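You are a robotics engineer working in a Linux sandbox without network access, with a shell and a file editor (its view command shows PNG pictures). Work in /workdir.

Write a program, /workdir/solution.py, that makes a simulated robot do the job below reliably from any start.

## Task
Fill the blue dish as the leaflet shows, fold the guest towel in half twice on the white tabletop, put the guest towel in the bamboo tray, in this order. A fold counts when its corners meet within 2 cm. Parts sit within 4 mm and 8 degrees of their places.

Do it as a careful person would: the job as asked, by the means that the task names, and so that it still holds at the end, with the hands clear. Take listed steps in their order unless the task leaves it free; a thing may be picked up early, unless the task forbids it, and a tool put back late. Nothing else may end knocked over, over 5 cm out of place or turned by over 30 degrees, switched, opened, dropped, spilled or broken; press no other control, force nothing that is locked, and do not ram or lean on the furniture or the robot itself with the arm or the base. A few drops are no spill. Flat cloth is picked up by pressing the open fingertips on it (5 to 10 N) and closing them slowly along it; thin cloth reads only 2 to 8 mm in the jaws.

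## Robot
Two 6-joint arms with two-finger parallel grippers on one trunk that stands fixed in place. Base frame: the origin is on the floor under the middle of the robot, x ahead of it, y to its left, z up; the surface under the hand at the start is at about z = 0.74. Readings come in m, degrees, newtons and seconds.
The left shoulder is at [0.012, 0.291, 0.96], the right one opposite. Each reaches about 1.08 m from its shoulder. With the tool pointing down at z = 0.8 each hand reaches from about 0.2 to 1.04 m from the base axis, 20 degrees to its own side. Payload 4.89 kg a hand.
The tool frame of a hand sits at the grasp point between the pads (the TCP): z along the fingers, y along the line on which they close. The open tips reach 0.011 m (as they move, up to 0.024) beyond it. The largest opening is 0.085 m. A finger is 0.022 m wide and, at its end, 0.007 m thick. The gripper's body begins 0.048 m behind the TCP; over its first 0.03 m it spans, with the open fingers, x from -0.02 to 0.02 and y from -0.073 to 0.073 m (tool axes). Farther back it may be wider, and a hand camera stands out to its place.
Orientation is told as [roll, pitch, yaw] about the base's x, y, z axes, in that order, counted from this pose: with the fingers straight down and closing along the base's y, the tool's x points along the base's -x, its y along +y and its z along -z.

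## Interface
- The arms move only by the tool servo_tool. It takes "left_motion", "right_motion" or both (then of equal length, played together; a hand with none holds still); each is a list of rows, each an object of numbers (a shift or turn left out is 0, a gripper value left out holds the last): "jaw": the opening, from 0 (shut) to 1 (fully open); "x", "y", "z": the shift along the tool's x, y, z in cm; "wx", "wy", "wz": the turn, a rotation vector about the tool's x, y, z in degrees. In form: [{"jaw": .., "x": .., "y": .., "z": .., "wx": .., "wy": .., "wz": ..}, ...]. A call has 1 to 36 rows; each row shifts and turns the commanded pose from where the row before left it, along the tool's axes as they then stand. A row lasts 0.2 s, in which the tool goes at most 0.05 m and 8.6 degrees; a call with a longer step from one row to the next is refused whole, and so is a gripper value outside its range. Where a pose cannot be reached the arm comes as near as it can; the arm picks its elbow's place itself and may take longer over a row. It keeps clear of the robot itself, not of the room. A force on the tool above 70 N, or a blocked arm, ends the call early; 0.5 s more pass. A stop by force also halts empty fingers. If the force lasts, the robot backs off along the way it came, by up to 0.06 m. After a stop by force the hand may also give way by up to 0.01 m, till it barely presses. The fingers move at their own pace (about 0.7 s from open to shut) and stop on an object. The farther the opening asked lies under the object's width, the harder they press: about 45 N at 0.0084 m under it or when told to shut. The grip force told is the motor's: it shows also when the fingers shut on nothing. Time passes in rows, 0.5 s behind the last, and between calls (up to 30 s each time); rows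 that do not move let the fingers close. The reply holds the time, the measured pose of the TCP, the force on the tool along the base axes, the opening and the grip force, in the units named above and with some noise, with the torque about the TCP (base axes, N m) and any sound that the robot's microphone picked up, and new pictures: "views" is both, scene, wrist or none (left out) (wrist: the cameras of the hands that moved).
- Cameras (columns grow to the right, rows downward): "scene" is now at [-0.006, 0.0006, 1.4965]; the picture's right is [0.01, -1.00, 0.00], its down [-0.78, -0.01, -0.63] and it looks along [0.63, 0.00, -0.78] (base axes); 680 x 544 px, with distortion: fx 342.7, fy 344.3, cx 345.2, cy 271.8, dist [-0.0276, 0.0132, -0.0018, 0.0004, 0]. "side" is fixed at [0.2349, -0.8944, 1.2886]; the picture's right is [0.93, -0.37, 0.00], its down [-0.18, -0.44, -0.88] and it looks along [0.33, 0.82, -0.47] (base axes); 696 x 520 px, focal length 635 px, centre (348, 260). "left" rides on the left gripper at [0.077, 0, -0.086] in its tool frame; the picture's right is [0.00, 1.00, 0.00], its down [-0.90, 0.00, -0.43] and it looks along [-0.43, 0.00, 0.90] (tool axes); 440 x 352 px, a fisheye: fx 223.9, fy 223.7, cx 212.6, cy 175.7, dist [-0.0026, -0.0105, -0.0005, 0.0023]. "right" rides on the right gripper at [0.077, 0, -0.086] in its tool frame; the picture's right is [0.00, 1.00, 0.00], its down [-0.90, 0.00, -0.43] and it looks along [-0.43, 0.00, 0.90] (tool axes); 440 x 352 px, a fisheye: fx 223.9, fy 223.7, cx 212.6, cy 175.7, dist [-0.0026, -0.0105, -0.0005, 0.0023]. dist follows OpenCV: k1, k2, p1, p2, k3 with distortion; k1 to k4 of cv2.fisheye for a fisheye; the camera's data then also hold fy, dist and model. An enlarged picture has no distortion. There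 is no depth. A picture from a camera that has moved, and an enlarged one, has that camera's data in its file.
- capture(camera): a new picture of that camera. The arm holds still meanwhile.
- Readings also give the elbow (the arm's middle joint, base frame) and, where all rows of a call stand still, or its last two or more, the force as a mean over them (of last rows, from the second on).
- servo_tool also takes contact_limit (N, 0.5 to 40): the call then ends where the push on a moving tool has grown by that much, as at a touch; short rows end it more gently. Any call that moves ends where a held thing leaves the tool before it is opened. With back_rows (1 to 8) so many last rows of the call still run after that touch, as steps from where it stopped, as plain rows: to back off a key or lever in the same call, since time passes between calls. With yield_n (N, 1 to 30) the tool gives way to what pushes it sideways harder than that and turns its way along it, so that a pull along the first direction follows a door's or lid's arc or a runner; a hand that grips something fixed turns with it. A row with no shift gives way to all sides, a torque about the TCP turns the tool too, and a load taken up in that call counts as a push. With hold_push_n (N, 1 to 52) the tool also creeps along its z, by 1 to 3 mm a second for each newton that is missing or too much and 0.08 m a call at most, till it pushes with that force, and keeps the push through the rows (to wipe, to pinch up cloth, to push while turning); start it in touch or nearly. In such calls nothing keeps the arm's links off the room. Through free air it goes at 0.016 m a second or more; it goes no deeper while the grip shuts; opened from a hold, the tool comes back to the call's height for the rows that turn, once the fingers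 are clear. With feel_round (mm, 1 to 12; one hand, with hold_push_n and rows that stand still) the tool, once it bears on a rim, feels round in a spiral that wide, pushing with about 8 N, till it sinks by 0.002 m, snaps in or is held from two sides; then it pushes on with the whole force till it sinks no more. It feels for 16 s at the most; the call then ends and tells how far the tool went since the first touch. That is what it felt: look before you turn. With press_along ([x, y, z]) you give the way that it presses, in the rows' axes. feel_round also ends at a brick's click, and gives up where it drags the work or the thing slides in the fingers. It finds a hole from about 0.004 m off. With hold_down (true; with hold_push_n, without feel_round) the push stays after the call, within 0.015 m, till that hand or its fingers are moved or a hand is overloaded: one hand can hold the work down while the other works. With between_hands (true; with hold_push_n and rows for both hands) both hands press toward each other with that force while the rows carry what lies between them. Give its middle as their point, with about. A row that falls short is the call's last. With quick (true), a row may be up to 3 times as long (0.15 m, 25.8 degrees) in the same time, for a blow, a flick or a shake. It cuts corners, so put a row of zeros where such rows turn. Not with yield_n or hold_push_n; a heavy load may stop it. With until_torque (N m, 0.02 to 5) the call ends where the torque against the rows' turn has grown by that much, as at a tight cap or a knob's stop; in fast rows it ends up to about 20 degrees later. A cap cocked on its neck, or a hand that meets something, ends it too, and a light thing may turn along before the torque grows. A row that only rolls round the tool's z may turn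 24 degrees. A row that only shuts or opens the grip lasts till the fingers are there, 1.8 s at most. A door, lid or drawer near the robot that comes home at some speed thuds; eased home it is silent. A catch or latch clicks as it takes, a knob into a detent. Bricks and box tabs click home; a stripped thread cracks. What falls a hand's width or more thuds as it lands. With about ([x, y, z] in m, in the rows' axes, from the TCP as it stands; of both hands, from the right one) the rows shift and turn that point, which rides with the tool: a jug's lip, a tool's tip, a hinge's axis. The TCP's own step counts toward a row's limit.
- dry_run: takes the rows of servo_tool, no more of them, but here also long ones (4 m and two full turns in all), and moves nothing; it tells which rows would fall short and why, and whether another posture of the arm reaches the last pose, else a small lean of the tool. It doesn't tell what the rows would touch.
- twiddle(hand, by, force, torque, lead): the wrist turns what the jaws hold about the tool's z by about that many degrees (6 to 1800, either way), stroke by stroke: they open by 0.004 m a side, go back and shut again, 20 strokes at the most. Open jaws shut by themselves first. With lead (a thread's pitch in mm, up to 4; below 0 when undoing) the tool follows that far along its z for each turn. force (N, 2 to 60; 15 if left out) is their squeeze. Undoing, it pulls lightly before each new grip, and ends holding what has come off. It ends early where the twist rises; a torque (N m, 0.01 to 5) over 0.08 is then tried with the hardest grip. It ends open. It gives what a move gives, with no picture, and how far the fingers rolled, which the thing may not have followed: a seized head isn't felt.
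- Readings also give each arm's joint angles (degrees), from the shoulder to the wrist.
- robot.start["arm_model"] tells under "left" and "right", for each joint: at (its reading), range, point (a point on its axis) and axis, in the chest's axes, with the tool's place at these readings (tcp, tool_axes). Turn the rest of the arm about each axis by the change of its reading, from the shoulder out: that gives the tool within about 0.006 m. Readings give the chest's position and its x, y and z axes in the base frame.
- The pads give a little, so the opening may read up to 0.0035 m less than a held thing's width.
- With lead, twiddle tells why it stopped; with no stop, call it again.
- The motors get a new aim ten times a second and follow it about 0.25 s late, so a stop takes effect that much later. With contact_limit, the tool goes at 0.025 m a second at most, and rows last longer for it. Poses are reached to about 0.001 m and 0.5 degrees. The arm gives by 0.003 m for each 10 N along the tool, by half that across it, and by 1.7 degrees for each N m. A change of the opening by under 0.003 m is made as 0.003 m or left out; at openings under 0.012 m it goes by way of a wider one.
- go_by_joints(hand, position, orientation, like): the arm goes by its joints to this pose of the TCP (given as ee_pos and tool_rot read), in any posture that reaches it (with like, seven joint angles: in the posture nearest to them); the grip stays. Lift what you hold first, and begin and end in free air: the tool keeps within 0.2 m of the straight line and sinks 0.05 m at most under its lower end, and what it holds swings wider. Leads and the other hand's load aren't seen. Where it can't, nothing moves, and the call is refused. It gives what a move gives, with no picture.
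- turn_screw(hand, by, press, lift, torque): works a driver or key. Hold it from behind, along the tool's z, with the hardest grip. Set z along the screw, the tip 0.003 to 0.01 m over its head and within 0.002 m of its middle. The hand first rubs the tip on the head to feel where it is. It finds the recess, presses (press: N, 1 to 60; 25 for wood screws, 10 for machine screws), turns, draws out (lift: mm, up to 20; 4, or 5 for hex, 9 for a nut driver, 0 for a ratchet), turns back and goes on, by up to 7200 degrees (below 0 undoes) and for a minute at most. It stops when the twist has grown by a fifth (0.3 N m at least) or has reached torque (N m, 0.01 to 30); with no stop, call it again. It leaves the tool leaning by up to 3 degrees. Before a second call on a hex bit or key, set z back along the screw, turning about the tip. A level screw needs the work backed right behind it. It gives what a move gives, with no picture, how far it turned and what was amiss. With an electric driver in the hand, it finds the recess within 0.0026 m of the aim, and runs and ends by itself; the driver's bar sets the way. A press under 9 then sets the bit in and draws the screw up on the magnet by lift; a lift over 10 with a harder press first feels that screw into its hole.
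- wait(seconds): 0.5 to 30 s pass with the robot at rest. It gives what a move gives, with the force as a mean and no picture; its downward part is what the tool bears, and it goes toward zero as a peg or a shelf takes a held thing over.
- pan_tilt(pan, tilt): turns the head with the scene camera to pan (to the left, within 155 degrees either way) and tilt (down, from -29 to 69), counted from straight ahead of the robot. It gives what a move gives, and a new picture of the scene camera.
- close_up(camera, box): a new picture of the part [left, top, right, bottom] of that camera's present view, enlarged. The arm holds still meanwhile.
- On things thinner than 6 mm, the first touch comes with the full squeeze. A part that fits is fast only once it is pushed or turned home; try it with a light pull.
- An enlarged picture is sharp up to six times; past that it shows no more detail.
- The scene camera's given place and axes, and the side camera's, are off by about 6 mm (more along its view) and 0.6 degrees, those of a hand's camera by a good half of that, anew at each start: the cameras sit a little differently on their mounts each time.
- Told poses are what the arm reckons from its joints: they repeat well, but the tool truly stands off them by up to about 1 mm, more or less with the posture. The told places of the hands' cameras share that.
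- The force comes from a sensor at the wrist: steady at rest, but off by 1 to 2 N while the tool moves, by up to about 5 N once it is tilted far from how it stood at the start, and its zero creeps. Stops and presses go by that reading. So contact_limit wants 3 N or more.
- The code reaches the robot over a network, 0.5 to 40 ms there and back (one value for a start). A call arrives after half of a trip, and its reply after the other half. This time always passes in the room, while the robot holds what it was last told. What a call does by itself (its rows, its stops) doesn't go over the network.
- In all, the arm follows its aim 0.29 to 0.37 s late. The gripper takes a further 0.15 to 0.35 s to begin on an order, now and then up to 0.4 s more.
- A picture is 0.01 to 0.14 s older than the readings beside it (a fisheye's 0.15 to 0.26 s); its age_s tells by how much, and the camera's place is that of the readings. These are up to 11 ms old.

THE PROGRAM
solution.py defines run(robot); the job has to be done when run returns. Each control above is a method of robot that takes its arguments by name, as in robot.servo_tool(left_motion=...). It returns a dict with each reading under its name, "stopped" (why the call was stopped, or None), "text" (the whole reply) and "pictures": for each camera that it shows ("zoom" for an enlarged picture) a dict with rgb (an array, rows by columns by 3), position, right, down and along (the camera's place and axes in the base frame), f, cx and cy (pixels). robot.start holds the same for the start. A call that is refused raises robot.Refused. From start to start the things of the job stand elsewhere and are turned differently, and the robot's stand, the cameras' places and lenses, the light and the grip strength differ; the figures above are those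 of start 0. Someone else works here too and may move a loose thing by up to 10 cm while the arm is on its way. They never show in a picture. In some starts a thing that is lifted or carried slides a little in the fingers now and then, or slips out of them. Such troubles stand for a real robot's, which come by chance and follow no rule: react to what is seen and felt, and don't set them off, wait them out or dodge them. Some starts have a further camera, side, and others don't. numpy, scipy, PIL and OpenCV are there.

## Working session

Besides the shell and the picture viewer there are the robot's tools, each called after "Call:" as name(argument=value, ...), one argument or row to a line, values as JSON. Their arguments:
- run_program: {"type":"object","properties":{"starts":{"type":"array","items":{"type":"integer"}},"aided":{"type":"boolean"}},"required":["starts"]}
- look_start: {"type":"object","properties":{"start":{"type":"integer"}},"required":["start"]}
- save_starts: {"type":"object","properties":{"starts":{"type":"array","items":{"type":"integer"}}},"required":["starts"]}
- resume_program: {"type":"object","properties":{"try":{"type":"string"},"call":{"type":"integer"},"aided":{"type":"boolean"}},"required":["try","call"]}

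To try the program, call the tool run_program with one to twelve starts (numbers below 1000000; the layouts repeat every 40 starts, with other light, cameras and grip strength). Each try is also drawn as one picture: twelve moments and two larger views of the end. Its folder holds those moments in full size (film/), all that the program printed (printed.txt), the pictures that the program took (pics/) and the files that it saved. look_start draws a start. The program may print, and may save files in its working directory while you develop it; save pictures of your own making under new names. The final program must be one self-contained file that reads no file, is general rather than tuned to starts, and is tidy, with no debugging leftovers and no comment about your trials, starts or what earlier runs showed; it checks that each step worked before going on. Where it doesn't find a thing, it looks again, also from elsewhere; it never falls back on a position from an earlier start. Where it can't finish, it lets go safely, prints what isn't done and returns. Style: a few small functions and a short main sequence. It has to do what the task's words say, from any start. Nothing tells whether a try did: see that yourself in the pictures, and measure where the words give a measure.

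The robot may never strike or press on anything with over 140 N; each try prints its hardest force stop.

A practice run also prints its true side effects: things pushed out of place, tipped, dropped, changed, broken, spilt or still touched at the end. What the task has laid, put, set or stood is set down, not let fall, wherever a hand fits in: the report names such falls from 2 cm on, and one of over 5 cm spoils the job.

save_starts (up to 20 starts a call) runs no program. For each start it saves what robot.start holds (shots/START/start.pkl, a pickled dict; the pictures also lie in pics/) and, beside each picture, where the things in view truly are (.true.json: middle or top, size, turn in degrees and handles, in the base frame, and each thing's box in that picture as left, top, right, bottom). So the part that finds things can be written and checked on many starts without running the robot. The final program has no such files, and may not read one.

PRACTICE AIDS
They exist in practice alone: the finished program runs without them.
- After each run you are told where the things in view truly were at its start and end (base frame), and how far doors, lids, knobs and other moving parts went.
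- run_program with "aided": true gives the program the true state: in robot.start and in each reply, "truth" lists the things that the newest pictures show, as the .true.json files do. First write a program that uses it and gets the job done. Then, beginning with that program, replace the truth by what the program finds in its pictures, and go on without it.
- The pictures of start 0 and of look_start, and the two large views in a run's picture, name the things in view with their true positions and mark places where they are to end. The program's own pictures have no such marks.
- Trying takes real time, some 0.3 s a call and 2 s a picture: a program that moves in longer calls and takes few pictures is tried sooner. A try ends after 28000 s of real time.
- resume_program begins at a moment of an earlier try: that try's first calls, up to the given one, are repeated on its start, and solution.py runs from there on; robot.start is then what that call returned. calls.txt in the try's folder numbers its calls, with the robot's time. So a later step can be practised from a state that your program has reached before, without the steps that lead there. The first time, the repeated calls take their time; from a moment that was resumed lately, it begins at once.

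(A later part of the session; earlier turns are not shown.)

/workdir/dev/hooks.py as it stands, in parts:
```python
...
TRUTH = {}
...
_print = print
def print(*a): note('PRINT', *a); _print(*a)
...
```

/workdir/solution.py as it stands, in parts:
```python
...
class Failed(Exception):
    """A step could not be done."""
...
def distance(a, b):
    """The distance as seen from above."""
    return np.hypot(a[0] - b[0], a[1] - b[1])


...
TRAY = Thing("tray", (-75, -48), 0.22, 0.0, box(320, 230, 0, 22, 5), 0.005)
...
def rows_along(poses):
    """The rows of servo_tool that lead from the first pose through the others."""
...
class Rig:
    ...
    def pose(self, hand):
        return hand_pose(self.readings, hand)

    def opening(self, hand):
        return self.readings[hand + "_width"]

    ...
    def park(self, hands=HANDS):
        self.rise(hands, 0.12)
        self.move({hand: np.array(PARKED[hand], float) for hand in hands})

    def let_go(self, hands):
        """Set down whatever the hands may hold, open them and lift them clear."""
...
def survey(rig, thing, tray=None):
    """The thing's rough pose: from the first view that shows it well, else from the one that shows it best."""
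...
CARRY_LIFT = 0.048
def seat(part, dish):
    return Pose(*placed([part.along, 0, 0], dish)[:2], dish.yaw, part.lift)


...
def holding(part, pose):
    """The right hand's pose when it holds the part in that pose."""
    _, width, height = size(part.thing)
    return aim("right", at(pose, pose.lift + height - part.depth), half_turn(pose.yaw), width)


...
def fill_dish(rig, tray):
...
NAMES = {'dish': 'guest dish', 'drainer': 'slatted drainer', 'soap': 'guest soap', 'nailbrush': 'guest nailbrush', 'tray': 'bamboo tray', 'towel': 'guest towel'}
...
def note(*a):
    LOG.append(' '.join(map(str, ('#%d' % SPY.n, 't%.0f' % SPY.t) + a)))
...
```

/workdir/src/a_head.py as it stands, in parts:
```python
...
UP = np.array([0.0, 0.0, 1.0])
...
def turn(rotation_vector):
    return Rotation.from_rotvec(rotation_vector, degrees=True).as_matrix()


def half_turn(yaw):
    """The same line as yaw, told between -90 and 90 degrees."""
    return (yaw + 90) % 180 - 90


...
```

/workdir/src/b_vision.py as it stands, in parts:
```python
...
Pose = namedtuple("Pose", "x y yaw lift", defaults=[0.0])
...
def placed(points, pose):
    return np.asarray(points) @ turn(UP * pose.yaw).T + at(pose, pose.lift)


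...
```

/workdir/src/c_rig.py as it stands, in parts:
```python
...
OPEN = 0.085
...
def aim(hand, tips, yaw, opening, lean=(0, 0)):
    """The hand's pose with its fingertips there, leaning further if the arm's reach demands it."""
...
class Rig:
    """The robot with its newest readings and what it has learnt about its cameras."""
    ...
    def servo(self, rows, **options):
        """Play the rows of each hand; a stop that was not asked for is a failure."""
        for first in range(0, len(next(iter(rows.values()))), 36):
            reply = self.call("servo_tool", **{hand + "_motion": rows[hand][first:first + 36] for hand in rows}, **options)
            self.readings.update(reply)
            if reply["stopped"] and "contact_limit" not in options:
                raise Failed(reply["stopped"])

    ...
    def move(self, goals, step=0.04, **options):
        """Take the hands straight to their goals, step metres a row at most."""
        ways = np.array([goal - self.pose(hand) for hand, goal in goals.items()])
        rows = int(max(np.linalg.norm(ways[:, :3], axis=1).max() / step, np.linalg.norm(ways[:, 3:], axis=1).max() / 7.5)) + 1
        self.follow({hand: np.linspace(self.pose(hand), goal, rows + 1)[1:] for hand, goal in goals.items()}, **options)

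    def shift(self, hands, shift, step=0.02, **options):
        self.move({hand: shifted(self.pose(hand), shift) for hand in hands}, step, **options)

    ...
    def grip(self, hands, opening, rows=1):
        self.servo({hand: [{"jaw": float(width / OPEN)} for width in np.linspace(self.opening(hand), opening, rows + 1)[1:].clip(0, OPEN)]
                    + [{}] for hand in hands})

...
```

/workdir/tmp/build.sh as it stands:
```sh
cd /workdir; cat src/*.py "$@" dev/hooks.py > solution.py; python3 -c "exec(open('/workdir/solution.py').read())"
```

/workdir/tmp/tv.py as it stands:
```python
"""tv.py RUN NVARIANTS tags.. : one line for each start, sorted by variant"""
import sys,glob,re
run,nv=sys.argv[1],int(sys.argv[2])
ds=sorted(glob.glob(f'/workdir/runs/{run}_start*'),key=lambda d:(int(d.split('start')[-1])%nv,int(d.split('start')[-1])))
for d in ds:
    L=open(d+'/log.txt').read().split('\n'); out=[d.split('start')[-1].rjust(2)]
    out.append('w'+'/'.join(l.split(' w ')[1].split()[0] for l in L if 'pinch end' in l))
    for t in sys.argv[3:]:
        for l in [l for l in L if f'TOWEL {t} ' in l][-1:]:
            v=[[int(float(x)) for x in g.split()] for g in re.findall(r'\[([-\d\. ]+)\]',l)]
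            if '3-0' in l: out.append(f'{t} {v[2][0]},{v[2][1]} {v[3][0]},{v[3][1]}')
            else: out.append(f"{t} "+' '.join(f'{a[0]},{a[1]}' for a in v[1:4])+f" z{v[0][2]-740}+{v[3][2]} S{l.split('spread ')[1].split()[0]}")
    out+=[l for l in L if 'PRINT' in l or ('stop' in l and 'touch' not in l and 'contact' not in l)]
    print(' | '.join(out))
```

Call:
run_program(
  starts=[13,17,6,7,49,51,52,56,58,59,45,41],
  aided=true,
)

```text
start 13: the program ran to its end; ended at 375 s after 204 calls; force stops 0; side effects: none; picture: runs/018_start13/film.png
truly, at the start (base frame, m): guest dish middle [0.636, -0.3, 0.748], turned -95.0 degrees; slatted drainer middle [0.735, -0.171, 0.748], turned 65.0 degrees; guest soap middle [0.88, -0.298, 0.751], turned -53.0 degrees; guest nailbrush middle [0.743, -0.269, 0.754], turned 45.0 degrees; guest towel middle [0.739, 0.126, 0.743], its own corners [[0.567, 0.322, 0.743], [0.628, -0.095, 0.743], [0.903, -0.066, 0.743], [0.841, 0.351, 0.743]], 100% lying open; white tabletop top [0.87, 0.1, 0.74], turned -90.0 degrees; bamboo tray top [0.73, 0.485, 0.745], turned -90.0 degrees
truly, at the end (base frame, m): guest dish middle [0.637, -0.3, 0.748], turned -95.0 degrees; slatted drainer middle [0.639, -0.277, 0.753], turned 85.0 degrees; guest soap middle [0.639, -0.278, 0.773], turned 85.0 degrees; guest nailbrush middle [0.634, -0.348, 0.759], turned 85.0 degrees; guest towel middle [0.722, 0.49, 0.757], its own corners [[0.652, 0.391, 0.768], [0.658, 0.395, 0.748], [0.655, 0.394, 0.754], [0.656, 0.387, 0.759]], 26% lying open; white tabletop top [0.87, 0.1, 0.74], turned -90.0 degrees; bamboo tray top [0.73, 0.485, 0.745], turned -90.0 degrees

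start 17: the program ran to its end; ended at 375 s after 198 calls; force stops 0; side effects: none; picture: runs/018_start17/film.png
truly, at the start (base frame, m): guest dish middle [0.599, -0.381, 0.748], turned -113.0 degrees; slatted drainer middle [0.72, -0.582, 0.748], turned -141.0 degrees; guest soap middle [0.803, -0.395, 0.751], turned -117.0 degrees; guest nailbrush middle [0.695, -0.358, 0.754], turned -7.0 degrees; guest towel middle [0.7, -0.026, 0.743], its own corners [[0.525, 0.167, 0.743], [0.592, -0.248, 0.743], [0.867, -0.215, 0.743], [0.799, 0.2, 0.743]], 100% lying open; white tabletop top [0.82, -0.05, 0.74], turned -90.0 degrees; bamboo tray top [0.68, 0.335, 0.745], turned -90.0 degrees
truly, at the end (base frame, m): guest dish middle [0.599, -0.381, 0.748], turned -113.0 degrees; slatted drainer middle [0.609, -0.36, 0.753], turned -113.0 degrees; guest soap middle [0.609, -0.359, 0.773], turned -113.0 degrees; guest nailbrush middle [0.581, -0.426, 0.759], turned 67.0 degrees; guest towel middle [0.676, 0.338, 0.757], its own corners [[0.611, 0.237, 0.769], [0.615, 0.24, 0.748], [0.613, 0.237, 0.754], [0.615, 0.233, 0.759]], 27% lying open; white tabletop top [0.82, -0.05, 0.74], turned -90.0 degrees; bamboo tray top [0.68, 0.335, 0.745], turned -90.0 degrees

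start 6: the program ran to its end; ended at 393 s after 198 calls; force stops 0; side effects: none; picture: runs/018_start6/film.png
truly, at the start (base frame, m): guest dish middle [0.623, -0.224, 0.748], turned -90.0 degrees; slatted drainer middle [0.815, -0.47, 0.748], turned 75.0 degrees; guest soap middle [0.911, -0.383, 0.751], turned 136.0 degrees; guest nailbrush middle [0.795, -0.274, 0.754], turned 117.0 degrees; guest towel middle [0.831, 0.063, 0.743], its own corners [[0.661, 0.261, 0.743], [0.717, -0.157, 0.743], [0.992, -0.131, 0.743], [0.936, 0.286, 0.743]], 100% lying open; white tabletop top [0.92, 0.05, 0.74], turned -90.0 degrees; bamboo tray top [0.78, 0.435, 0.745], turned -90.0 degrees
truly, at the end (base frame, m): guest dish middle [0.623, -0.224, 0.748], turned -90.0 degrees; slatted drainer middle [0.625, -0.201, 0.753], turned 90.0 degrees; guest soap middle [0.626, -0.2, 0.773], turned -90.0 degrees; guest nailbrush middle [0.624, -0.272, 0.759], turned -90.0 degrees; guest towel middle [0.772, 0.442, 0.758], its own corners [[0.7, 0.352, 0.77], [0.703, 0.348, 0.748], [0.699, 0.347, 0.754], [0.703, 0.343, 0.758]], 26% lying open; white tabletop top [0.92, 0.05, 0.74], turned -90.0 degrees; bamboo tray top [0.78, 0.435, 0.745], turned -90.0 degrees

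start 7: the program ran to its end; ended at 400 s after 222 calls; force stops 0; side effects: none; picture: runs/018_start7/film.png
truly, at the start (base frame, m): guest dish middle [0.464, -0.47, 0.748], turned 60.0 degrees; slatted drainer middle [0.708, -0.415, 0.748], turned -84.0 degrees; guest soap middle [0.608, -0.32, 0.751], turned 71.0 degrees; guest nailbrush middle [0.586, -0.438, 0.754], turned 52.0 degrees; guest towel middle [0.606, -0.043, 0.743], its own corners [[0.422, 0.141, 0.743], [0.509, -0.27, 0.743], [0.781, -0.224, 0.743], [0.694, 0.188, 0.743]], 100% lying open; white tabletop top [0.72, -0.05, 0.74], turned -90.0 degrees; bamboo tray top [0.58, 0.335, 0.745], turned -90.0 degrees; bamboo tray middle [0.58, 0.335, 0.751], turned -90.0 degrees
truly, at the end (base frame, m): guest dish middle [0.464, -0.47, 0.748], turned 60.0 degrees; slatted drainer middle [0.453, -0.491, 0.753], turned 60.0 degrees; guest soap middle [0.451, -0.493, 0.773], turned 59.0 degrees; guest nailbrush middle [0.489, -0.43, 0.759], turned 59.0 degrees; guest towel middle [0.574, 0.336, 0.757], its own corners [[0.506, 0.237, 0.768], [0.515, 0.239, 0.748], [0.512, 0.24, 0.754], [0.51, 0.231, 0.758]], 26% lying open; white tabletop top [0.72, -0.05, 0.74], turned -90.0 degrees; bamboo tray top [0.58, 0.335, 0.745], turned -90.0 degrees

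start 49: the program ran to its end; ended at 364 s after 196 calls; force stops 0; side effects: none; picture: runs/018_start49/film.png
truly, at the start (base frame, m): guest dish middle [0.768, -0.255, 0.748], turned 26.0 degrees; slatted drainer middle [0.802, -0.456, 0.748], turned -32.0 degrees; guest soap middle [0.91, -0.379, 0.751], turned 59.0 degrees; guest nailbrush middle [0.567, -0.32, 0.754], turned -26.0 degrees; guest towel middle [0.771, 0.079, 0.743], its own corners [[0.597, 0.273, 0.743], [0.662, -0.143, 0.743], [0.937, -0.111, 0.743], [0.871, 0.305, 0.743]], 100% lying open; white tabletop top [0.87, 0.05, 0.74], turned -90.0 degrees; bamboo tray top [0.73, 0.435, 0.745], turned -90.0 degrees; bamboo tray middle [0.73, 0.435, 0.751], turned -90.0 degrees
truly, at the end (base frame, m): guest dish middle [0.768, -0.255, 0.748], turned 26.0 degrees; slatted drainer middle [0.748, -0.265, 0.753], turned 26.0 degrees; guest soap middle [0.748, -0.266, 0.773], turned 26.0 degrees; guest nailbrush middle [0.811, -0.235, 0.759], turned 26.0 degrees; guest towel middle [0.722, 0.442, 0.758], its own corners [[0.649, 0.35, 0.768], [0.654, 0.347, 0.748], [0.651, 0.347, 0.754], [0.654, 0.342, 0.759]], 26% lying open; white tabletop top [0.87, 0.05, 0.74], turned -90.0 degrees; bamboo tray top [0.73, 0.435, 0.745], turned -90.0 degrees

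start 51: the program ran to its end; ended at 398 s after 208 calls; force stops 0; side effects: none; picture: runs/018_start51/film.png
truly, at the start (base frame, m): guest dish middle [0.591, -0.276, 0.748], turned -2.0 degrees; slatted drainer middle [0.843, -0.292, 0.748], turned 118.0 degrees; guest soap middle [0.734, -0.311, 0.751], turned -68.0 degrees; guest nailbrush middle [0.669, -0.395, 0.754], turned 77.0 degrees; guest towel middle [0.673, 0.022, 0.743], its own corners [[0.499, 0.216, 0.743], [0.564, -0.2, 0.743], [0.839, -0.168, 0.743], [0.773, 0.248, 0.743]], 100% lying open; white tabletop top [0.82, 0.0, 0.74], turned -90.0 degrees; bamboo tray top [0.68, 0.385, 0.745], turned -90.0 degrees; bamboo tray middle [0.68, 0.385, 0.751], turned -90.0 degrees
truly, at the end (base frame, m): guest dish middle [0.591, -0.276, 0.748], turned -2.0 degrees; slatted drainer middle [0.569, -0.275, 0.753], turned 178.0 degrees; guest soap middle [0.567, -0.274, 0.773], turned -2.0 degrees; guest nailbrush middle [0.639, -0.278, 0.759], turned -2.0 degrees; guest towel middle [0.672, 0.389, 0.757], its own corners [[0.599, 0.297, 0.768], [0.606, 0.294, 0.748], [0.603, 0.296, 0.754], [0.602, 0.29, 0.759]], 27% lying open; white tabletop top [0.82, 0.0, 0.74], turned -90.0 degrees; bamboo tray top [0.68, 0.385, 0.745], turned -90.0 degrees
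Trying again: stopped in row 5 (right hand): the held thing left the tool; the commanded pose is now the measured one

start 52: the program ran to its end; ended at 373 s after 196 calls; force stops 0; side effects: none; picture: runs/018_start52/film.png
truly, at the start (base frame, m): guest dish middle [0.701, -0.345, 0.748], turned -17.0 degrees; slatted drainer middle [0.502, -0.425, 0.748], turned 14.0 degrees; guest soap middle [0.663, -0.508, 0.751], turned -158.0 degrees; guest nailbrush middle [0.517, -0.338, 0.754], turned -36.0 degrees; guest towel middle [0.616, -0.02, 0.743], its own corners [[0.443, 0.175, 0.743], [0.506, -0.242, 0.743], [0.781, -0.21, 0.743], [0.717, 0.206, 0.743]], 100% lying open; white tabletop top [0.77, 0.0, 0.74], turned -90.0 degrees; bamboo tray top [0.63, 0.385, 0.745], turned -90.0 degrees
truly, at the end (base frame, m): guest dish middle [0.701, -0.345, 0.748], turned -17.0 degrees; slatted drainer middle [0.679, -0.338, 0.753], turned -18.0 degrees; guest soap middle [0.679, -0.338, 0.773], turned 162.0 degrees; guest nailbrush middle [0.747, -0.36, 0.759], turned -17.0 degrees; guest towel middle [0.623, 0.392, 0.758], its own corners [[0.551, 0.301, 0.768], [0.554, 0.297, 0.748], [0.551, 0.296, 0.754], [0.556, 0.293, 0.759]], 26% lying open; white tabletop top [0.77, 0.0, 0.74], turned -90.0 degrees; bamboo tray top [0.63, 0.385, 0.745], turned -90.0 degrees

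start 56: the program ran to its end; ended at 397 s after 216 calls; force stops 0; side effects: none; picture: runs/018_start56/film.png
truly, at the start (base frame, m): guest dish middle [0.642, -0.332, 0.748], turned -51.0 degrees; slatted drainer middle [0.789, -0.394, 0.748], turned 176.0 degrees; guest soap middle [0.772, -0.268, 0.751], turned -9.0 degrees; guest nailbrush middle [0.767, -0.531, 0.754], turned -136.0 degrees; guest towel middle [0.725, 0.019, 0.743], its own corners [[0.576, 0.232, 0.743], [0.592, -0.189, 0.743], [0.868, -0.189, 0.743], [0.852, 0.231, 0.743]], 100% lying open; white tabletop top [0.82, 0.0, 0.74], turned -90.0 degrees; bamboo tray top [0.68, 0.385, 0.745], turned -90.0 degrees; bamboo tray middle [0.68, 0.385, 0.751], turned -90.0 degrees
truly, at the end (base frame, m): guest dish middle [0.642, -0.332, 0.748], turned -51.0 degrees; slatted drainer middle [0.629, -0.313, 0.753], turned 129.0 degrees; guest soap middle [0.628, -0.313, 0.773], turned -50.0 degrees; guest nailbrush middle [0.673, -0.37, 0.759], turned 129.0 degrees; guest towel middle [0.675, 0.386, 0.757], its own corners [[0.608, 0.286, 0.768], [0.612, 0.291, 0.748], [0.61, 0.289, 0.753], [0.612, 0.282, 0.758]], 27% lying open; white tabletop top [0.82, 0.0, 0.74], turned -90.0 degrees; bamboo tray top [0.68, 0.385, 0.745], turned -90.0 degrees
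Trying again: stopped in row 5 (right hand): the held thing left the tool; the commanded pose is now the measured one

start 58: the program ran to its end; ended at 383 s after 202 calls; force stops 0; side effects: none; picture: runs/018_start58/film.png
truly, at the start (base frame, m): guest dish middle [0.7, -0.393, 0.748], turned 67.0 degrees; slatted drainer middle [0.909, -0.248, 0.748], turned -4.0 degrees; guest soap middle [0.807, -0.438, 0.751], turned -107.0 degrees; guest nailbrush middle [0.807, -0.344, 0.754], turned -66.0 degrees; guest towel middle [0.74, -0.001, 0.743], its own corners [[0.571, 0.198, 0.743], [0.625, -0.22, 0.743], [0.9, -0.196, 0.743], [0.847, 0.222, 0.743]], 100% lying open; white tabletop top [0.87, 0.0, 0.74], turned -90.0 degrees; bamboo tray top [0.73, 0.385, 0.745], turned -90.0 degrees; bamboo tray middle [0.73, 0.385, 0.751], turned -90.0 degrees
truly, at the end (base frame, m): guest dish middle [0.7, -0.393, 0.748], turned 67.0 degrees; slatted drainer middle [0.691, -0.417, 0.753], turned 68.0 degrees; guest soap middle [0.692, -0.414, 0.773], turned -112.0 degrees; guest nailbrush middle [0.718, -0.35, 0.759], turned 67.0 degrees; guest towel middle [0.721, 0.388, 0.757], its own corners [[0.65, 0.292, 0.769], [0.655, 0.295, 0.748], [0.651, 0.295, 0.754], [0.651, 0.285, 0.759]], 27% lying open; white tabletop top [0.87, 0.0, 0.74], turned -90.0 degrees; bamboo tray top [0.73, 0.385, 0.745], turned -90.0 degrees

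start 59: the program ran to its end; ended at 396 s after 214 calls; force stops 0; side effects: none; picture: runs/018_start59/film.png
truly, at the start (base frame, m): guest dish middle [0.5, -0.29, 0.748], turned -86.0 degrees; slatted drainer middle [0.64, -0.217, 0.748], turned -99.0 degrees; guest soap middle [0.562, -0.429, 0.751], turned 141.0 degrees; guest nailbrush middle [0.702, -0.311, 0.754], turned -29.0 degrees; guest towel middle [0.631, 0.061, 0.743], its own corners [[0.489, 0.279, 0.743], [0.491, -0.142, 0.743], [0.767, -0.152, 0.743], [0.765, 0.269, 0.743]], 100% lying open; white tabletop top [0.72, 0.05, 0.74], turned -90.0 degrees; bamboo tray top [0.58, 0.435, 0.745], turned -90.0 degrees; bamboo tray middle [0.58, 0.435, 0.751], turned -90.0 degrees; leaflet middle [0.924, -0.149, 0.873], turned -87.0 degrees
truly, at the end (base frame, m): guest dish middle [0.5, -0.29, 0.748], turned -86.0 degrees; slatted drainer middle [0.498, -0.267, 0.753], turned 94.0 degrees; guest soap middle [0.498, -0.268, 0.773], turned 94.0 degrees; guest nailbrush middle [0.503, -0.34, 0.759], turned -86.0 degrees; guest towel middle [0.579, 0.435, 0.757], its own corners [[0.509, 0.335, 0.768], [0.522, 0.335, 0.748], [0.52, 0.336, 0.755], [0.519, 0.328, 0.764]], 29% lying open; white tabletop top [0.72, 0.05, 0.74], turned -90.0 degrees; bamboo tray top [0.58, 0.435, 0.745], turned -90.0 degrees; bamboo tray middle [0.58, 0.435, 0.751], turned -90.0 degrees
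Trying again: the fingers do not get down beside the drainer

start 45: the program ran to its end; ended at 371 s after 204 calls; force stops 0; side effects: none; picture: runs/018_start45/film.png
truly, at the start (base frame, m): guest dish middle [0.687, -0.36, 0.748], turned 52.0 degrees; slatted drainer middle [0.771, -0.196, 0.748], turned -167.0 degrees; guest soap middle [0.945, -0.158, 0.751], turned 134.0 degrees; guest nailbrush middle [0.806, -0.352, 0.754], turned 5.0 degrees; guest towel middle [0.782, 0.11, 0.743], its own corners [[0.627, 0.319, 0.743], [0.655, -0.101, 0.743], [0.931, -0.094, 0.743], [0.903, 0.326, 0.743]], 100% lying open; white tabletop top [0.92, 0.1, 0.74], turned -90.0 degrees; bamboo tray top [0.78, 0.485, 0.745], turned -90.0 degrees; bamboo tray middle [0.78, 0.485, 0.751], turned -90.0 degrees
truly, at the end (base frame, m): guest dish middle [0.687, -0.36, 0.748], turned 52.0 degrees; slatted drainer middle [0.674, -0.379, 0.753], turned -128.0 degrees; guest soap middle [0.674, -0.377, 0.773], turned -128.0 degrees; guest nailbrush middle [0.717, -0.321, 0.759], turned 53.0 degrees; guest towel middle [0.771, 0.484, 0.757], its own corners [[0.7, 0.395, 0.768], [0.704, 0.385, 0.748], [0.702, 0.383, 0.754], [0.704, 0.384, 0.759]], 26% lying open; white tabletop top [0.92, 0.1, 0.74], turned -90.0 degrees; bamboo tray top [0.78, 0.485, 0.745], turned -90.0 degrees

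start 41: the program ran to its end; ended at 386 s after 198 calls; force stops 0; side effects: none; picture: runs/018_start41/film.png
truly, at the start (base frame, m): guest dish middle [0.625, -0.335, 0.748], turned -80.0 degrees; slatted drainer middle [0.762, -0.271, 0.748], turned -36.0 degrees; guest soap middle [0.811, -0.5, 0.751], turned 130.0 degrees; guest nailbrush middle [0.854, -0.27, 0.754], turned 165.0 degrees; guest towel middle [0.74, -0.001, 0.743], its own corners [[0.571, 0.198, 0.743], [0.625, -0.22, 0.743], [0.9, -0.196, 0.743], [0.847, 0.222, 0.743]], 100% lying open; white tabletop top [0.87, 0.0, 0.74], turned -90.0 degrees; bamboo tray top [0.73, 0.385, 0.745], turned -90.0 degrees; bamboo tray middle [0.73, 0.385, 0.751], turned -90.0 degrees
truly, at the end (base frame, m): guest dish middle [0.625, -0.335, 0.748], turned -80.0 degrees; slatted drainer middle [0.622, -0.311, 0.753], turned -80.0 degrees; guest soap middle [0.621, -0.311, 0.773], turned 100.0 degrees; guest nailbrush middle [0.634, -0.381, 0.759], turned 100.0 degrees; guest towel middle [0.723, 0.389, 0.757], its own corners [[0.65, 0.297, 0.768], [0.656, 0.293, 0.748], [0.654, 0.293, 0.754], [0.655, 0.288, 0.759]], 26% lying open; white tabletop top [0.87, 0.0, 0.74], turned -90.0 degrees; bamboo tray top [0.73, 0.385, 0.745], turned -90.0 degrees
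```

```bash
cd /workdir; cat > tmp/pe.py <<'EOF'
"""pe.py RUN: final part errors"""
import pickle,glob,sys
for f in ['a_head','b_vision']: exec(open(f'/workdir/src/{f}.py').read())
for d in sorted(glob.glob(f'/workdir/runs/{sys.argv[1]}_start*')):
    T=[x for x in pickle.load(open(d+'/pics.pkl','rb')) if 'truth' in x][-1]['truth']; D=T['guest dish']; o=[d[14:]]
    for n,a in (('slatted drainer',-.0234),('guest soap',-.0234),('guest nailbrush',.0484)):
        t=T[n]; e=(np.array(t['centre'])-placed([a,0,0],Pose(*D['centre'][:2],D['yaw'])))@turn(UP*D['yaw'])*1e3
        o.append('%s %4.1f %4.1f y%4.1f z%.0f'%(n.split()[1][:5],e[0],e[1],half_turn(t['yaw']-D['yaw']),e[2]))
    print(' | '.join(o))
EOF
python3 tmp/pe.py 018; python3 tmp/pe.py 017;  sed -i "s/ or ('stop' in l and 'touch' not in l and 'contact' not in l)/ or ('stop' in l and 'as was asked' not in l)/" tmp/tv.py; python3 tmp/tv.py 018 1 fold1 fold2 tray | cut -c1-130; ls runs/018_start59 runs/018_start59/film; grep TOWEL runs/018_start59/log.txt
```

```text
018_start13 | drain  0.3 -0.0 y 0.0 z13 | soap  1.3  0.1 y 0.0 z33 | nailb -0.3  1.2 y 0.0 z19
018_start17 | drain  0.2  1.0 y 0.0 z13 | soap -0.8  0.6 y 0.0 z33 | nailb  0.1  1.0 y 0.0 z19
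018_start41 | drain -0.8  1.2 y 0.0 z13 | soap -0.9  0.2 y 0.0 z33 | nailb -1.5  0.9 y 0.0 z19
018_start45 | drain  0.4 -1.5 y 0.0 z13 | soap  2.0 -0.2 y 0.0 z33 | nailb  0.8  0.4 y 1.0 z19
018_start49 | drain  1.0 -0.2 y 0.0 z13 | soap  0.6 -1.1 y 0.0 z33 | nailb -1.0 -0.9 y 0.0 z19
018_start51 | drain  1.4  0.2 y 0.0 z13 | soap -0.7  1.2 y 0.0 z33 | nailb -0.4 -0.3 y 0.0 z19
018_start52 | drain  0.3  0.3 y-1.0 z13 | soap  0.3  0.3 y-1.0 z33 | nailb -0.0 -0.9 y 0.0 z19
018_start56 | drain  0.5  1.9 y 0.0 z13 | soap -0.2  1.1 y 1.0 z33 | nailb  0.6  0.2 y 0.0 z19
018_start58 | drain -2.2 -1.1 y 1.0 z13 | soap  0.9 -0.8 y 1.0 z33 | nailb -1.8  0.2 y 0.0 z19
018_start59 | drain  0.3 -0.4 y 0.0 z13 | soap  1.3 -0.5 y 0.0 z33 | nailb  1.7 -0.5 y 0.0 z19
018_start6 | drain  0.4  2.0 y 0.0 z13 | soap -0.6  3.0 y 0.0 z33 | nailb -0.4  1.0 y 0.0 z19
018_start7 | drain -0.3 -1.0 y 0.0 z13 | soap -3.0 -0.2 y-1.0 z33 | nailb -1.3 -1.7 y-1.0 z19
017_start0 | drain  0.4  1.4 y 0.0 z13 | soap  0.4  1.4 y 0.0 z33 | nailb  1.1  1.8 y 0.0 z19
017_start1 | drain -0.8  1.2 y 0.0 z13 | soap -0.8  1.2 y 0.0 z33 | nailb -0.6  0.7 y 0.0 z19
017_start10 | drain  1.0 -0.3 y 0.0 z13 | soap -0.1  0.5 y-1.0 z33 | nailb -1.5 -0.1 y-1.0 z19
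017_start13 | drain  0.4 -1.0 y 0.0 z13 | soap  0.3 -0.0 y 0.0 z33 | nailb -2.2  0.0 y 0.0 z19
017_start14 | drain  0.1 -0.3 y 0.0 z13 | soap -0.7 -1.0 y 0.0 z33 | nailb -1.0 -0.1 y 0.0 z19
017_start15 | drain -0.6  1.4 y 1.0 z13 | soap  0.4  0.4 y 1.0 z33 | nailb  0.6  1.1 y 0.0 z19
017_start17 | drain  0.2  1.0 y 0.0 z13 | soap -0.8  0.6 y 0.0 z33 | nailb  0.4  0.1 y 0.0 z19
017_start2 | drain -2.2  0.2 y-1.0 z13 | soap -0.9 -0.3 y 0.0 z33 | nailb -1.2 -0.9 y 0.0 z19
017_start3 | drain -2.1 -0.6 y 0.0 z13 | soap -0.9  0.2 y 0.0 z33 | nailb -0.7 -0.3 y 0.0 z19
017_start4 | drain -1.9  0.0 y 0.0 z13 | soap  0.2 -0.6 y 0.0 z33 | nailb -1.9  0.3 y 0.0 z19
017_start5 | drain  0.4 -1.5 y 1.0 z13 | soap  1.2 -0.8 y 2.0 z33 | nailb  0.0 -0.2 y 1.0 z19
017_start8 | drain -0.6  1.6 y 0.0 z13 | soap -0.6  1.6 y 0.0 z33 | nailb -2.4  0.8 y 0.0 z19
 6 | w4.5/8.0/11.5 | fold1 -8,0 -1,-1 | fold2 -1,-2 -6,4 5,2 z3+24 S11.2 | tray -1,-4 -5,0 4,-3 z8+22 S9.5
 7 | w4.8/7.7/8.8 | fold1 -8,2 1,-1 | fold2 1,-3 -5,-3 6,-7 z3+20 S11.7 | tray 1,-3 -8,-5 -2,-9 z8+20 S9.4
13 | w4.5/6.7/9.9 | fold1 -8,0 0,-2 | fold2 0,-3 -6,0 2,-5 z3+19 S9.4 | tray -1,-3 -8,-2 -4,-6 z8+20 S8.2
17 | w5.2/8.0/9.2 | fold1 -10,0 -2,-1 | fold2 -3,-2 -6,2 1,-1 z3+21 S7.6 | tray -3,-2 -7,0 -3,-4 z8+21 S7.0
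41 | w4.4/8.4/11.6 | fold1 -7,1 1,-1 | fold2 0,-2 -6,2 2,-2 z3+20 S8.9 | tray 0,-2 -5,-1 4,-6 z8+20 S10.3
45 | w4.4/8.1/11.2 | fold1 -9,-1 -4,0 | fold2 -4,-1 -6,3 1,0 z3+20 S7.6 | tray -2,-2 -1,0 10,-4 z8+20 S12.2
49 | w4.3/11.1/11.1 | fold1 -7,3 1,-2 | fold2 1,-3 -6,4 5,-1 z3+20 S12.1 | tray 0,-3 -5,0 3,-5 z8+20 S9.4
51 | w4.0/8.0/9.6 | fold1 -8,0 0,-1 | fold2 0,-3 -5,-2 3,-4 z3+21 S8.2 | tray 2,-3 -4,-4 3,-7 z8+20 S7.6 | #49 t93   stop stopped 
52 | w3.9/7.4/10.1 | fold1 -8,1 -2,-2 | fold2 -1,-2 -6,6 2,2 z3+21 S8.9 | tray -1,-3 -4,2 4,-3 z8+20 S9.4
56 | w4.0/7.6/8.7 | fold1 -9,1 -3,-1 | fold2 -2,-2 -7,1 1,-2 z3+20 S8.5 | tray -2,-2 -9,0 -5,-4 z8+20 S9.0 | #53 t91   stop stoppe
58 | w4.5/8.4/11.2 | fold1 -8,0 0,-2 | fold2 -1,-3 -8,-2 2,-4 z3+22 S10.2 | tray 0,-4 -10,-4 -3,-5 z8+21 S10.8
59 | w4.6/8.4/10.5 | fold1 -7,2 2,-2 | fold2 3,-3 -6,-3 6,-11 z3+19 S14.4 | tray 1,-2 -7,-3 1,-13 z8+20 S13.0 | #26 t49 PRINT Tryi
runs/018_start59:
calls.txt
film
film.png
log.txt
pics
pics.pkl
printed.txt
solution.py

runs/018_start59/film:
00_0s.png
01_23s.png
02_49s.png
03_86s.png
04_108s.png
05_131s.png
06_157s.png
07_192s.png
08_231s.png
09_292s.png
10_346s.png
11_396s.png
#122 t227 TOWEL fold0 C0 [489. 279. 743.] C1 [ 491. -142.  743.] 3-0 [-11. 276.   0.] 2-1 [-11. 276.   0.] top 0.746
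#135 t256 TOWEL fold0 C0 [467. 288. 743.] C1 [ 469. -132.  743.] 3-0 [-11. 276.   0.] 2-1 [-13. 276.   0.] top 0.746
#156 t292 TOWEL fold1 C0 [492. 289. 744.] C1 [ 488. -132.  743.] 3-0 [-7.  2. 10.] 2-1 [ 2. -2. 12.] top 0.759
#175 t331 TOWEL fold2 C1 [483.  23. 743.] [ 3. -3.  6.] [-6. -3. 11.] [  6. -11.  19.] spread 14.4 3d 22.8 top 0.776 0.28 [0.543, 0.122, 0.752] dir 90
#185 t344 TOWEL fold2 C1 [483.  23. 743.] [ 3. -3.  6.] [-6. -3. 11.] [  6. -11.  19.] spread 14.4 3d 22.8 top 0.776 0.28 [0.543, 0.122, 0.752] dir 90
#208 t388 TOWEL tray C1 [522. 335. 748.] [ 1. -2.  7.] [-7. -3. 16.] [  1. -13.  20.] spread 13.0 3d 23.9 top 0.779 0.29 [0.579, 0.435, 0.757] dir 92
```

```bash
cd /workdir; cat tmp/sp.py; python3 - <<'EOF'
import pickle,glob
for d in sorted(glob.glob('/workdir/runs/018_start*')):
    print(d,[(x['n'],x.get('tag')) for x in pickle.load(open(d+'/pics.pkl','rb')) if x.get('tag')])
EOF
tail -12 runs/018_start13/calls.txt | cut -c1-200
```

```text
"""sp.py COLS run:n[,n..] ... : shows the pictures of calls with outlines"""
import pickle,sys,glob
sys.path.insert(0,'/workdir/tmp'); from mont import mont
for f in ['a_head','b_vision']: exec(open(f'/workdir/src/{f}.py').read())
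TH={t.name:t for t in (DISH,DRAINER,SOAP,BRUSH,TRAY,TOWEL)}
ims=[];labels=[]
for a in sys.argv[2:]:
    run,ns=a.split(':'); P=pickle.load(open(f'/workdir/runs/{run}/pics.pkl','rb'))
    for n in ns.split(','):
        X=[x for x in P if str(x['n'])==n or x.get('tag')==n][:3 if n.isdigit() else 1]
        if not X: print('none',run,n); continue
        im=np.ascontiguousarray(X[0]['pic']['rgb'][...,::-1]).copy()
        for x,c in zip(X,[(0,255,255),(0,0,255),(255,0,255)]):
            for o in (outlines(x['pic'],TH[x['thing']]) if x['thing'] else []): im[o[:,1],o[:,0]]=c
        im=cv2.resize(im,(440,int(440*im.shape[0]/im.shape[1])))
        cv2.putText(im,f'{run} #{n}',(5,18),0,0.55,(255,0,0),2); ims.append(im)
mont(ims,'/workdir/tmp/m0.png',int(sys.argv[1]))
/workdir/runs/018_start13 [(114, 'fold0'), (127, 'fold0'), (148, 'fold1'), (167, 'fold2'), (177, 'fold2'), (198, 'tray')]
/workdir/runs/018_start17 [(108, 'fold0'), (121, 'fold0'), (142, 'fold1'), (161, 'fold2'), (171, 'fold2'), (192, 'tray')]
/workdir/runs/018_start41 [(110, 'fold0'), (123, 'fold0'), (144, 'fold1'), (163, 'fold2'), (171, 'fold2'), (192, 'tray')]
/workdir/runs/018_start45 [(112, 'fold0'), (125, 'fold0'), (146, 'fold1'), (165, 'fold2'), (175, 'fold2'), (198, 'tray')]
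/workdir/runs/018_start49 [(108, 'fold0'), (121, 'fold0'), (142, 'fold1'), (161, 'fold2'), (169, 'fold2'), (190, 'tray')]
/workdir/runs/018_start51 [(120, 'fold0'), (133, 'fold0'), (154, 'fold1'), (173, 'fold2'), (181, 'fold2'), (202, 'tray')]
/workdir/runs/018_start52 [(108, 'fold0'), (121, 'fold0'), (142, 'fold1'), (161, 'fold2'), (169, 'fold2'), (190, 'tray')]
/workdir/runs/018_start56 [(126, 'fold0'), (139, 'fold0'), (160, 'fold1'), (179, 'fold2'), (189, 'fold2'), (210, 'tray')]
/workdir/runs/018_start58 [(112, 'fold0'), (125, 'fold0'), (146, 'fold1'), (165, 'fold2'), (175, 'fold2'), (196, 'tray')]
/workdir/runs/018_start59 [(122, 'fold0'), (135, 'fold0'), (156, 'fold1'), (175, 'fold2'), (185, 'fold2'), (208, 'tray')]
/workdir/runs/018_start6 [(108, 'fold0'), (121, 'fold0'), (142, 'fold1'), (161, 'fold2'), (171, 'fold2'), (192, 'tray')]
/workdir/runs/018_start7 [(132, 'fold0'), (145, 'fold0'), (166, 'fold1'), (185, 'fold2'), (195, 'fold2'), (216, 'tray')]
193 359.9 s close_up
194 362.8 s servo_tool
195 362.8 s close_up
196 365.6 s servo_tool
197 365.6 s close_up
198 365.6 s close_up
199 367.6 s servo_tool
200 368.7 s servo_tool
201 371.4 s servo_tool
202 372.5 s servo_tool
203 373.6 s servo_tool
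204 374.6 s servo_tool
```

```bash
cd /workdir; python3 tmp/sp.py 3 018_start13:fold1,fold2,tray 018_start59:fold1,fold2,tray 018_start6:fold1,fold2,tray
```

```text
(no output)
```

View /workdir/tmp/m0.png

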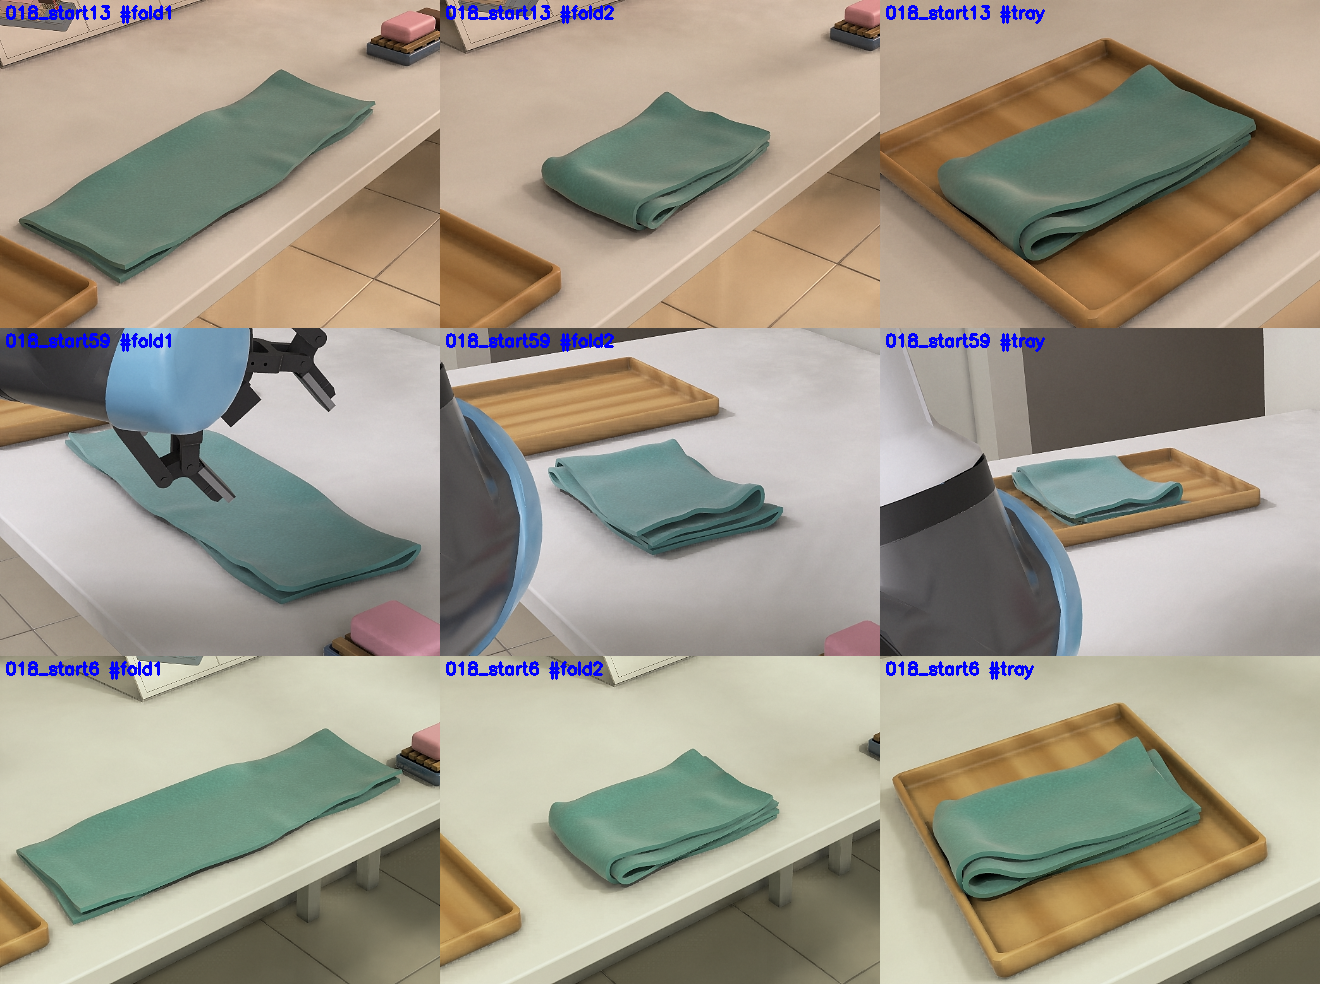

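```bash
cd /workdir; cat > dev/m_pat.py <<'EOF'
def main(robot):
    rig = Rig(robot); rig.readings.update(robot.wait(seconds=0.5))
    def show(tag):
        robot.capture(camera='left'); t = TRUTH['guest towel']; C = np.array(t['own_corners']) * 1000
        _print(tag, (C - C[1]).round().tolist(), '3d %.1f' % np.linalg.norm(C[0] - C[1]), t['top_z']); return C / 1000
    C = show('start')
    for inset, force in ((0.015, 6), (0.04, 10), (0.025, 20)):
        spot = C[0] + np.array([inset, inset, 0])
        rig.move({'left': aim('left', spot + UP * 0.06, 0, 0.0)}); rig.grip(['left'], 0.0)
        rig.move({'left': aim('left', spot + UP * 0.008, 0, 0.0)}, 0.01)
        rig.servo({'left': [{}] * 12}, hold_push_n=force)
        rig.shift(['left'], UP * 0.12, 0.01); rig.grip(['left'], OPEN); robot.wait(seconds=2)
        C = show('pat %s %s' % (inset, force))
EOF
sh tmp/build.sh dev/m_pat.py
```

```text
(no output)
```

Call:
resume_program(
  try="018_start13",
  call=198,
  aided=true,
)

```text
start 13: the program ran to its end; ended at 418 s after 26 calls; force stops 0; side effects: none; picture: runs/019_start13/film.png
truly, at the start (base frame, m): guest dish middle [0.636, -0.3, 0.748], turned -95.0 degrees; slatted drainer middle [0.735, -0.171, 0.748], turned 65.0 degrees; guest soap middle [0.88, -0.298, 0.751], turned -53.0 degrees; guest nailbrush middle [0.743, -0.269, 0.754], turned 45.0 degrees; guest towel middle [0.739, 0.126, 0.743], its own corners [[0.567, 0.322, 0.743], [0.628, -0.095, 0.743], [0.903, -0.066, 0.743], [0.841, 0.351, 0.743]], 100% lying open; white tabletop top [0.87, 0.1, 0.74], turned -90.0 degrees; bamboo tray top [0.73, 0.485, 0.745], turned -90.0 degrees
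truly, at the end (base frame, m): guest dish middle [0.637, -0.3, 0.748], turned -95.0 degrees; slatted drainer middle [0.639, -0.277, 0.753], turned 85.0 degrees; guest soap middle [0.639, -0.278, 0.773], turned 85.0 degrees; guest nailbrush middle [0.634, -0.348, 0.759], turned 85.0 degrees; guest towel middle [0.723, 0.49, 0.757], its own corners [[0.652, 0.391, 0.767], [0.659, 0.395, 0.748], [0.656, 0.394, 0.754], [0.657, 0.386, 0.759]], 26% lying open; white tabletop top [0.87, 0.1, 0.74], turned -90.0 degrees; bamboo tray top [0.73, 0.485, 0.745], turned -90.0 degrees; bamboo tray middle [0.73, 0.485, 0.751], turned -90.0 degrees
start [[-6.0, -4.0, 20.0], [0.0, 0.0, 0.0], [-3.0, -1.0, 6.0], [-2.0, -8.0, 11.0]] 3d 21.3 0.778
pat 0.015 6 [[-6.0, -4.0, 19.0], [0.0, 0.0, 0.0], [-3.0, -1.0, 6.0], [-1.0, -9.0, 11.0]] 3d 20.3 0.777
pat 0.04 10 [[-7.0, -4.0, 19.0], [0.0, 0.0, 0.0], [-4.0, -1.0, 6.0], [-2.0, -8.0, 11.0]] 3d 20.6 0.777
pat 0.025 20 [[-7.0, -4.0, 19.0], [0.0, 0.0, 0.0], [-3.0, -1.0, 6.0], [-2.0, -9.0, 11.0]] 3d 20.6 0.777
```

```bash
cd /workdir; cat > dev/m_drop.py <<'EOF'
_line_up = line_up
DROPPED = set()
def line_up(rig, part, dish, tray):
    if part.thing.name in DROPPED: return _line_up(rig, part, dish, tray)
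    DROPPED.add(part.thing.name)
    rng = np.random.default_rng(VARIANT * 7 + len(DROPPED))
    here, goal = rig.pose('right'), holding(part, seat(part, dish)._replace(lift=CARRY_LIFT))
    way = goal - here; n = int(max(np.linalg.norm(way[:3]) / 0.025, np.linalg.norm(way[3:]) / 7.5)) + 1
    rows = rows_along(list(np.linspace(here, goal, n + 1))) + [{}]
    k = max(0, n - 1 - int(rng.integers(0, 4)))
    rows[k]['jaw'] = float((rig.opening('right') + 0.005) / OPEN)
    rig.servo({'right': rows[:k + 2]}); rig.robot.wait(seconds=1); rig.robot.capture(camera='right')
    t = TRUTH[NAMES[part.thing.name]]
    note('DROP', part.thing.name, 'k', k, n, 'off %.0f' % (distance(t['centre'], seat(part, dish)) * 1000), 'z', t['centre'][2], 'tilt', t.get('tilt'))
    raise Failed('injected')
def main(robot):
    rig = Rig(robot)
    try: fill_dish(rig, survey(rig, TRAY))
    except Failed as e: print('END', e)
    rig.let_go(['right']); rig.park()
EOF
sh tmp/build.sh dev/m_drop.py; sed -i 's/^def print(\*a): note(.PRINT., \*a); _print(\*a)/def print(*a): note("PRINT", *a)/' solution.py
```

```text
(no output)
```

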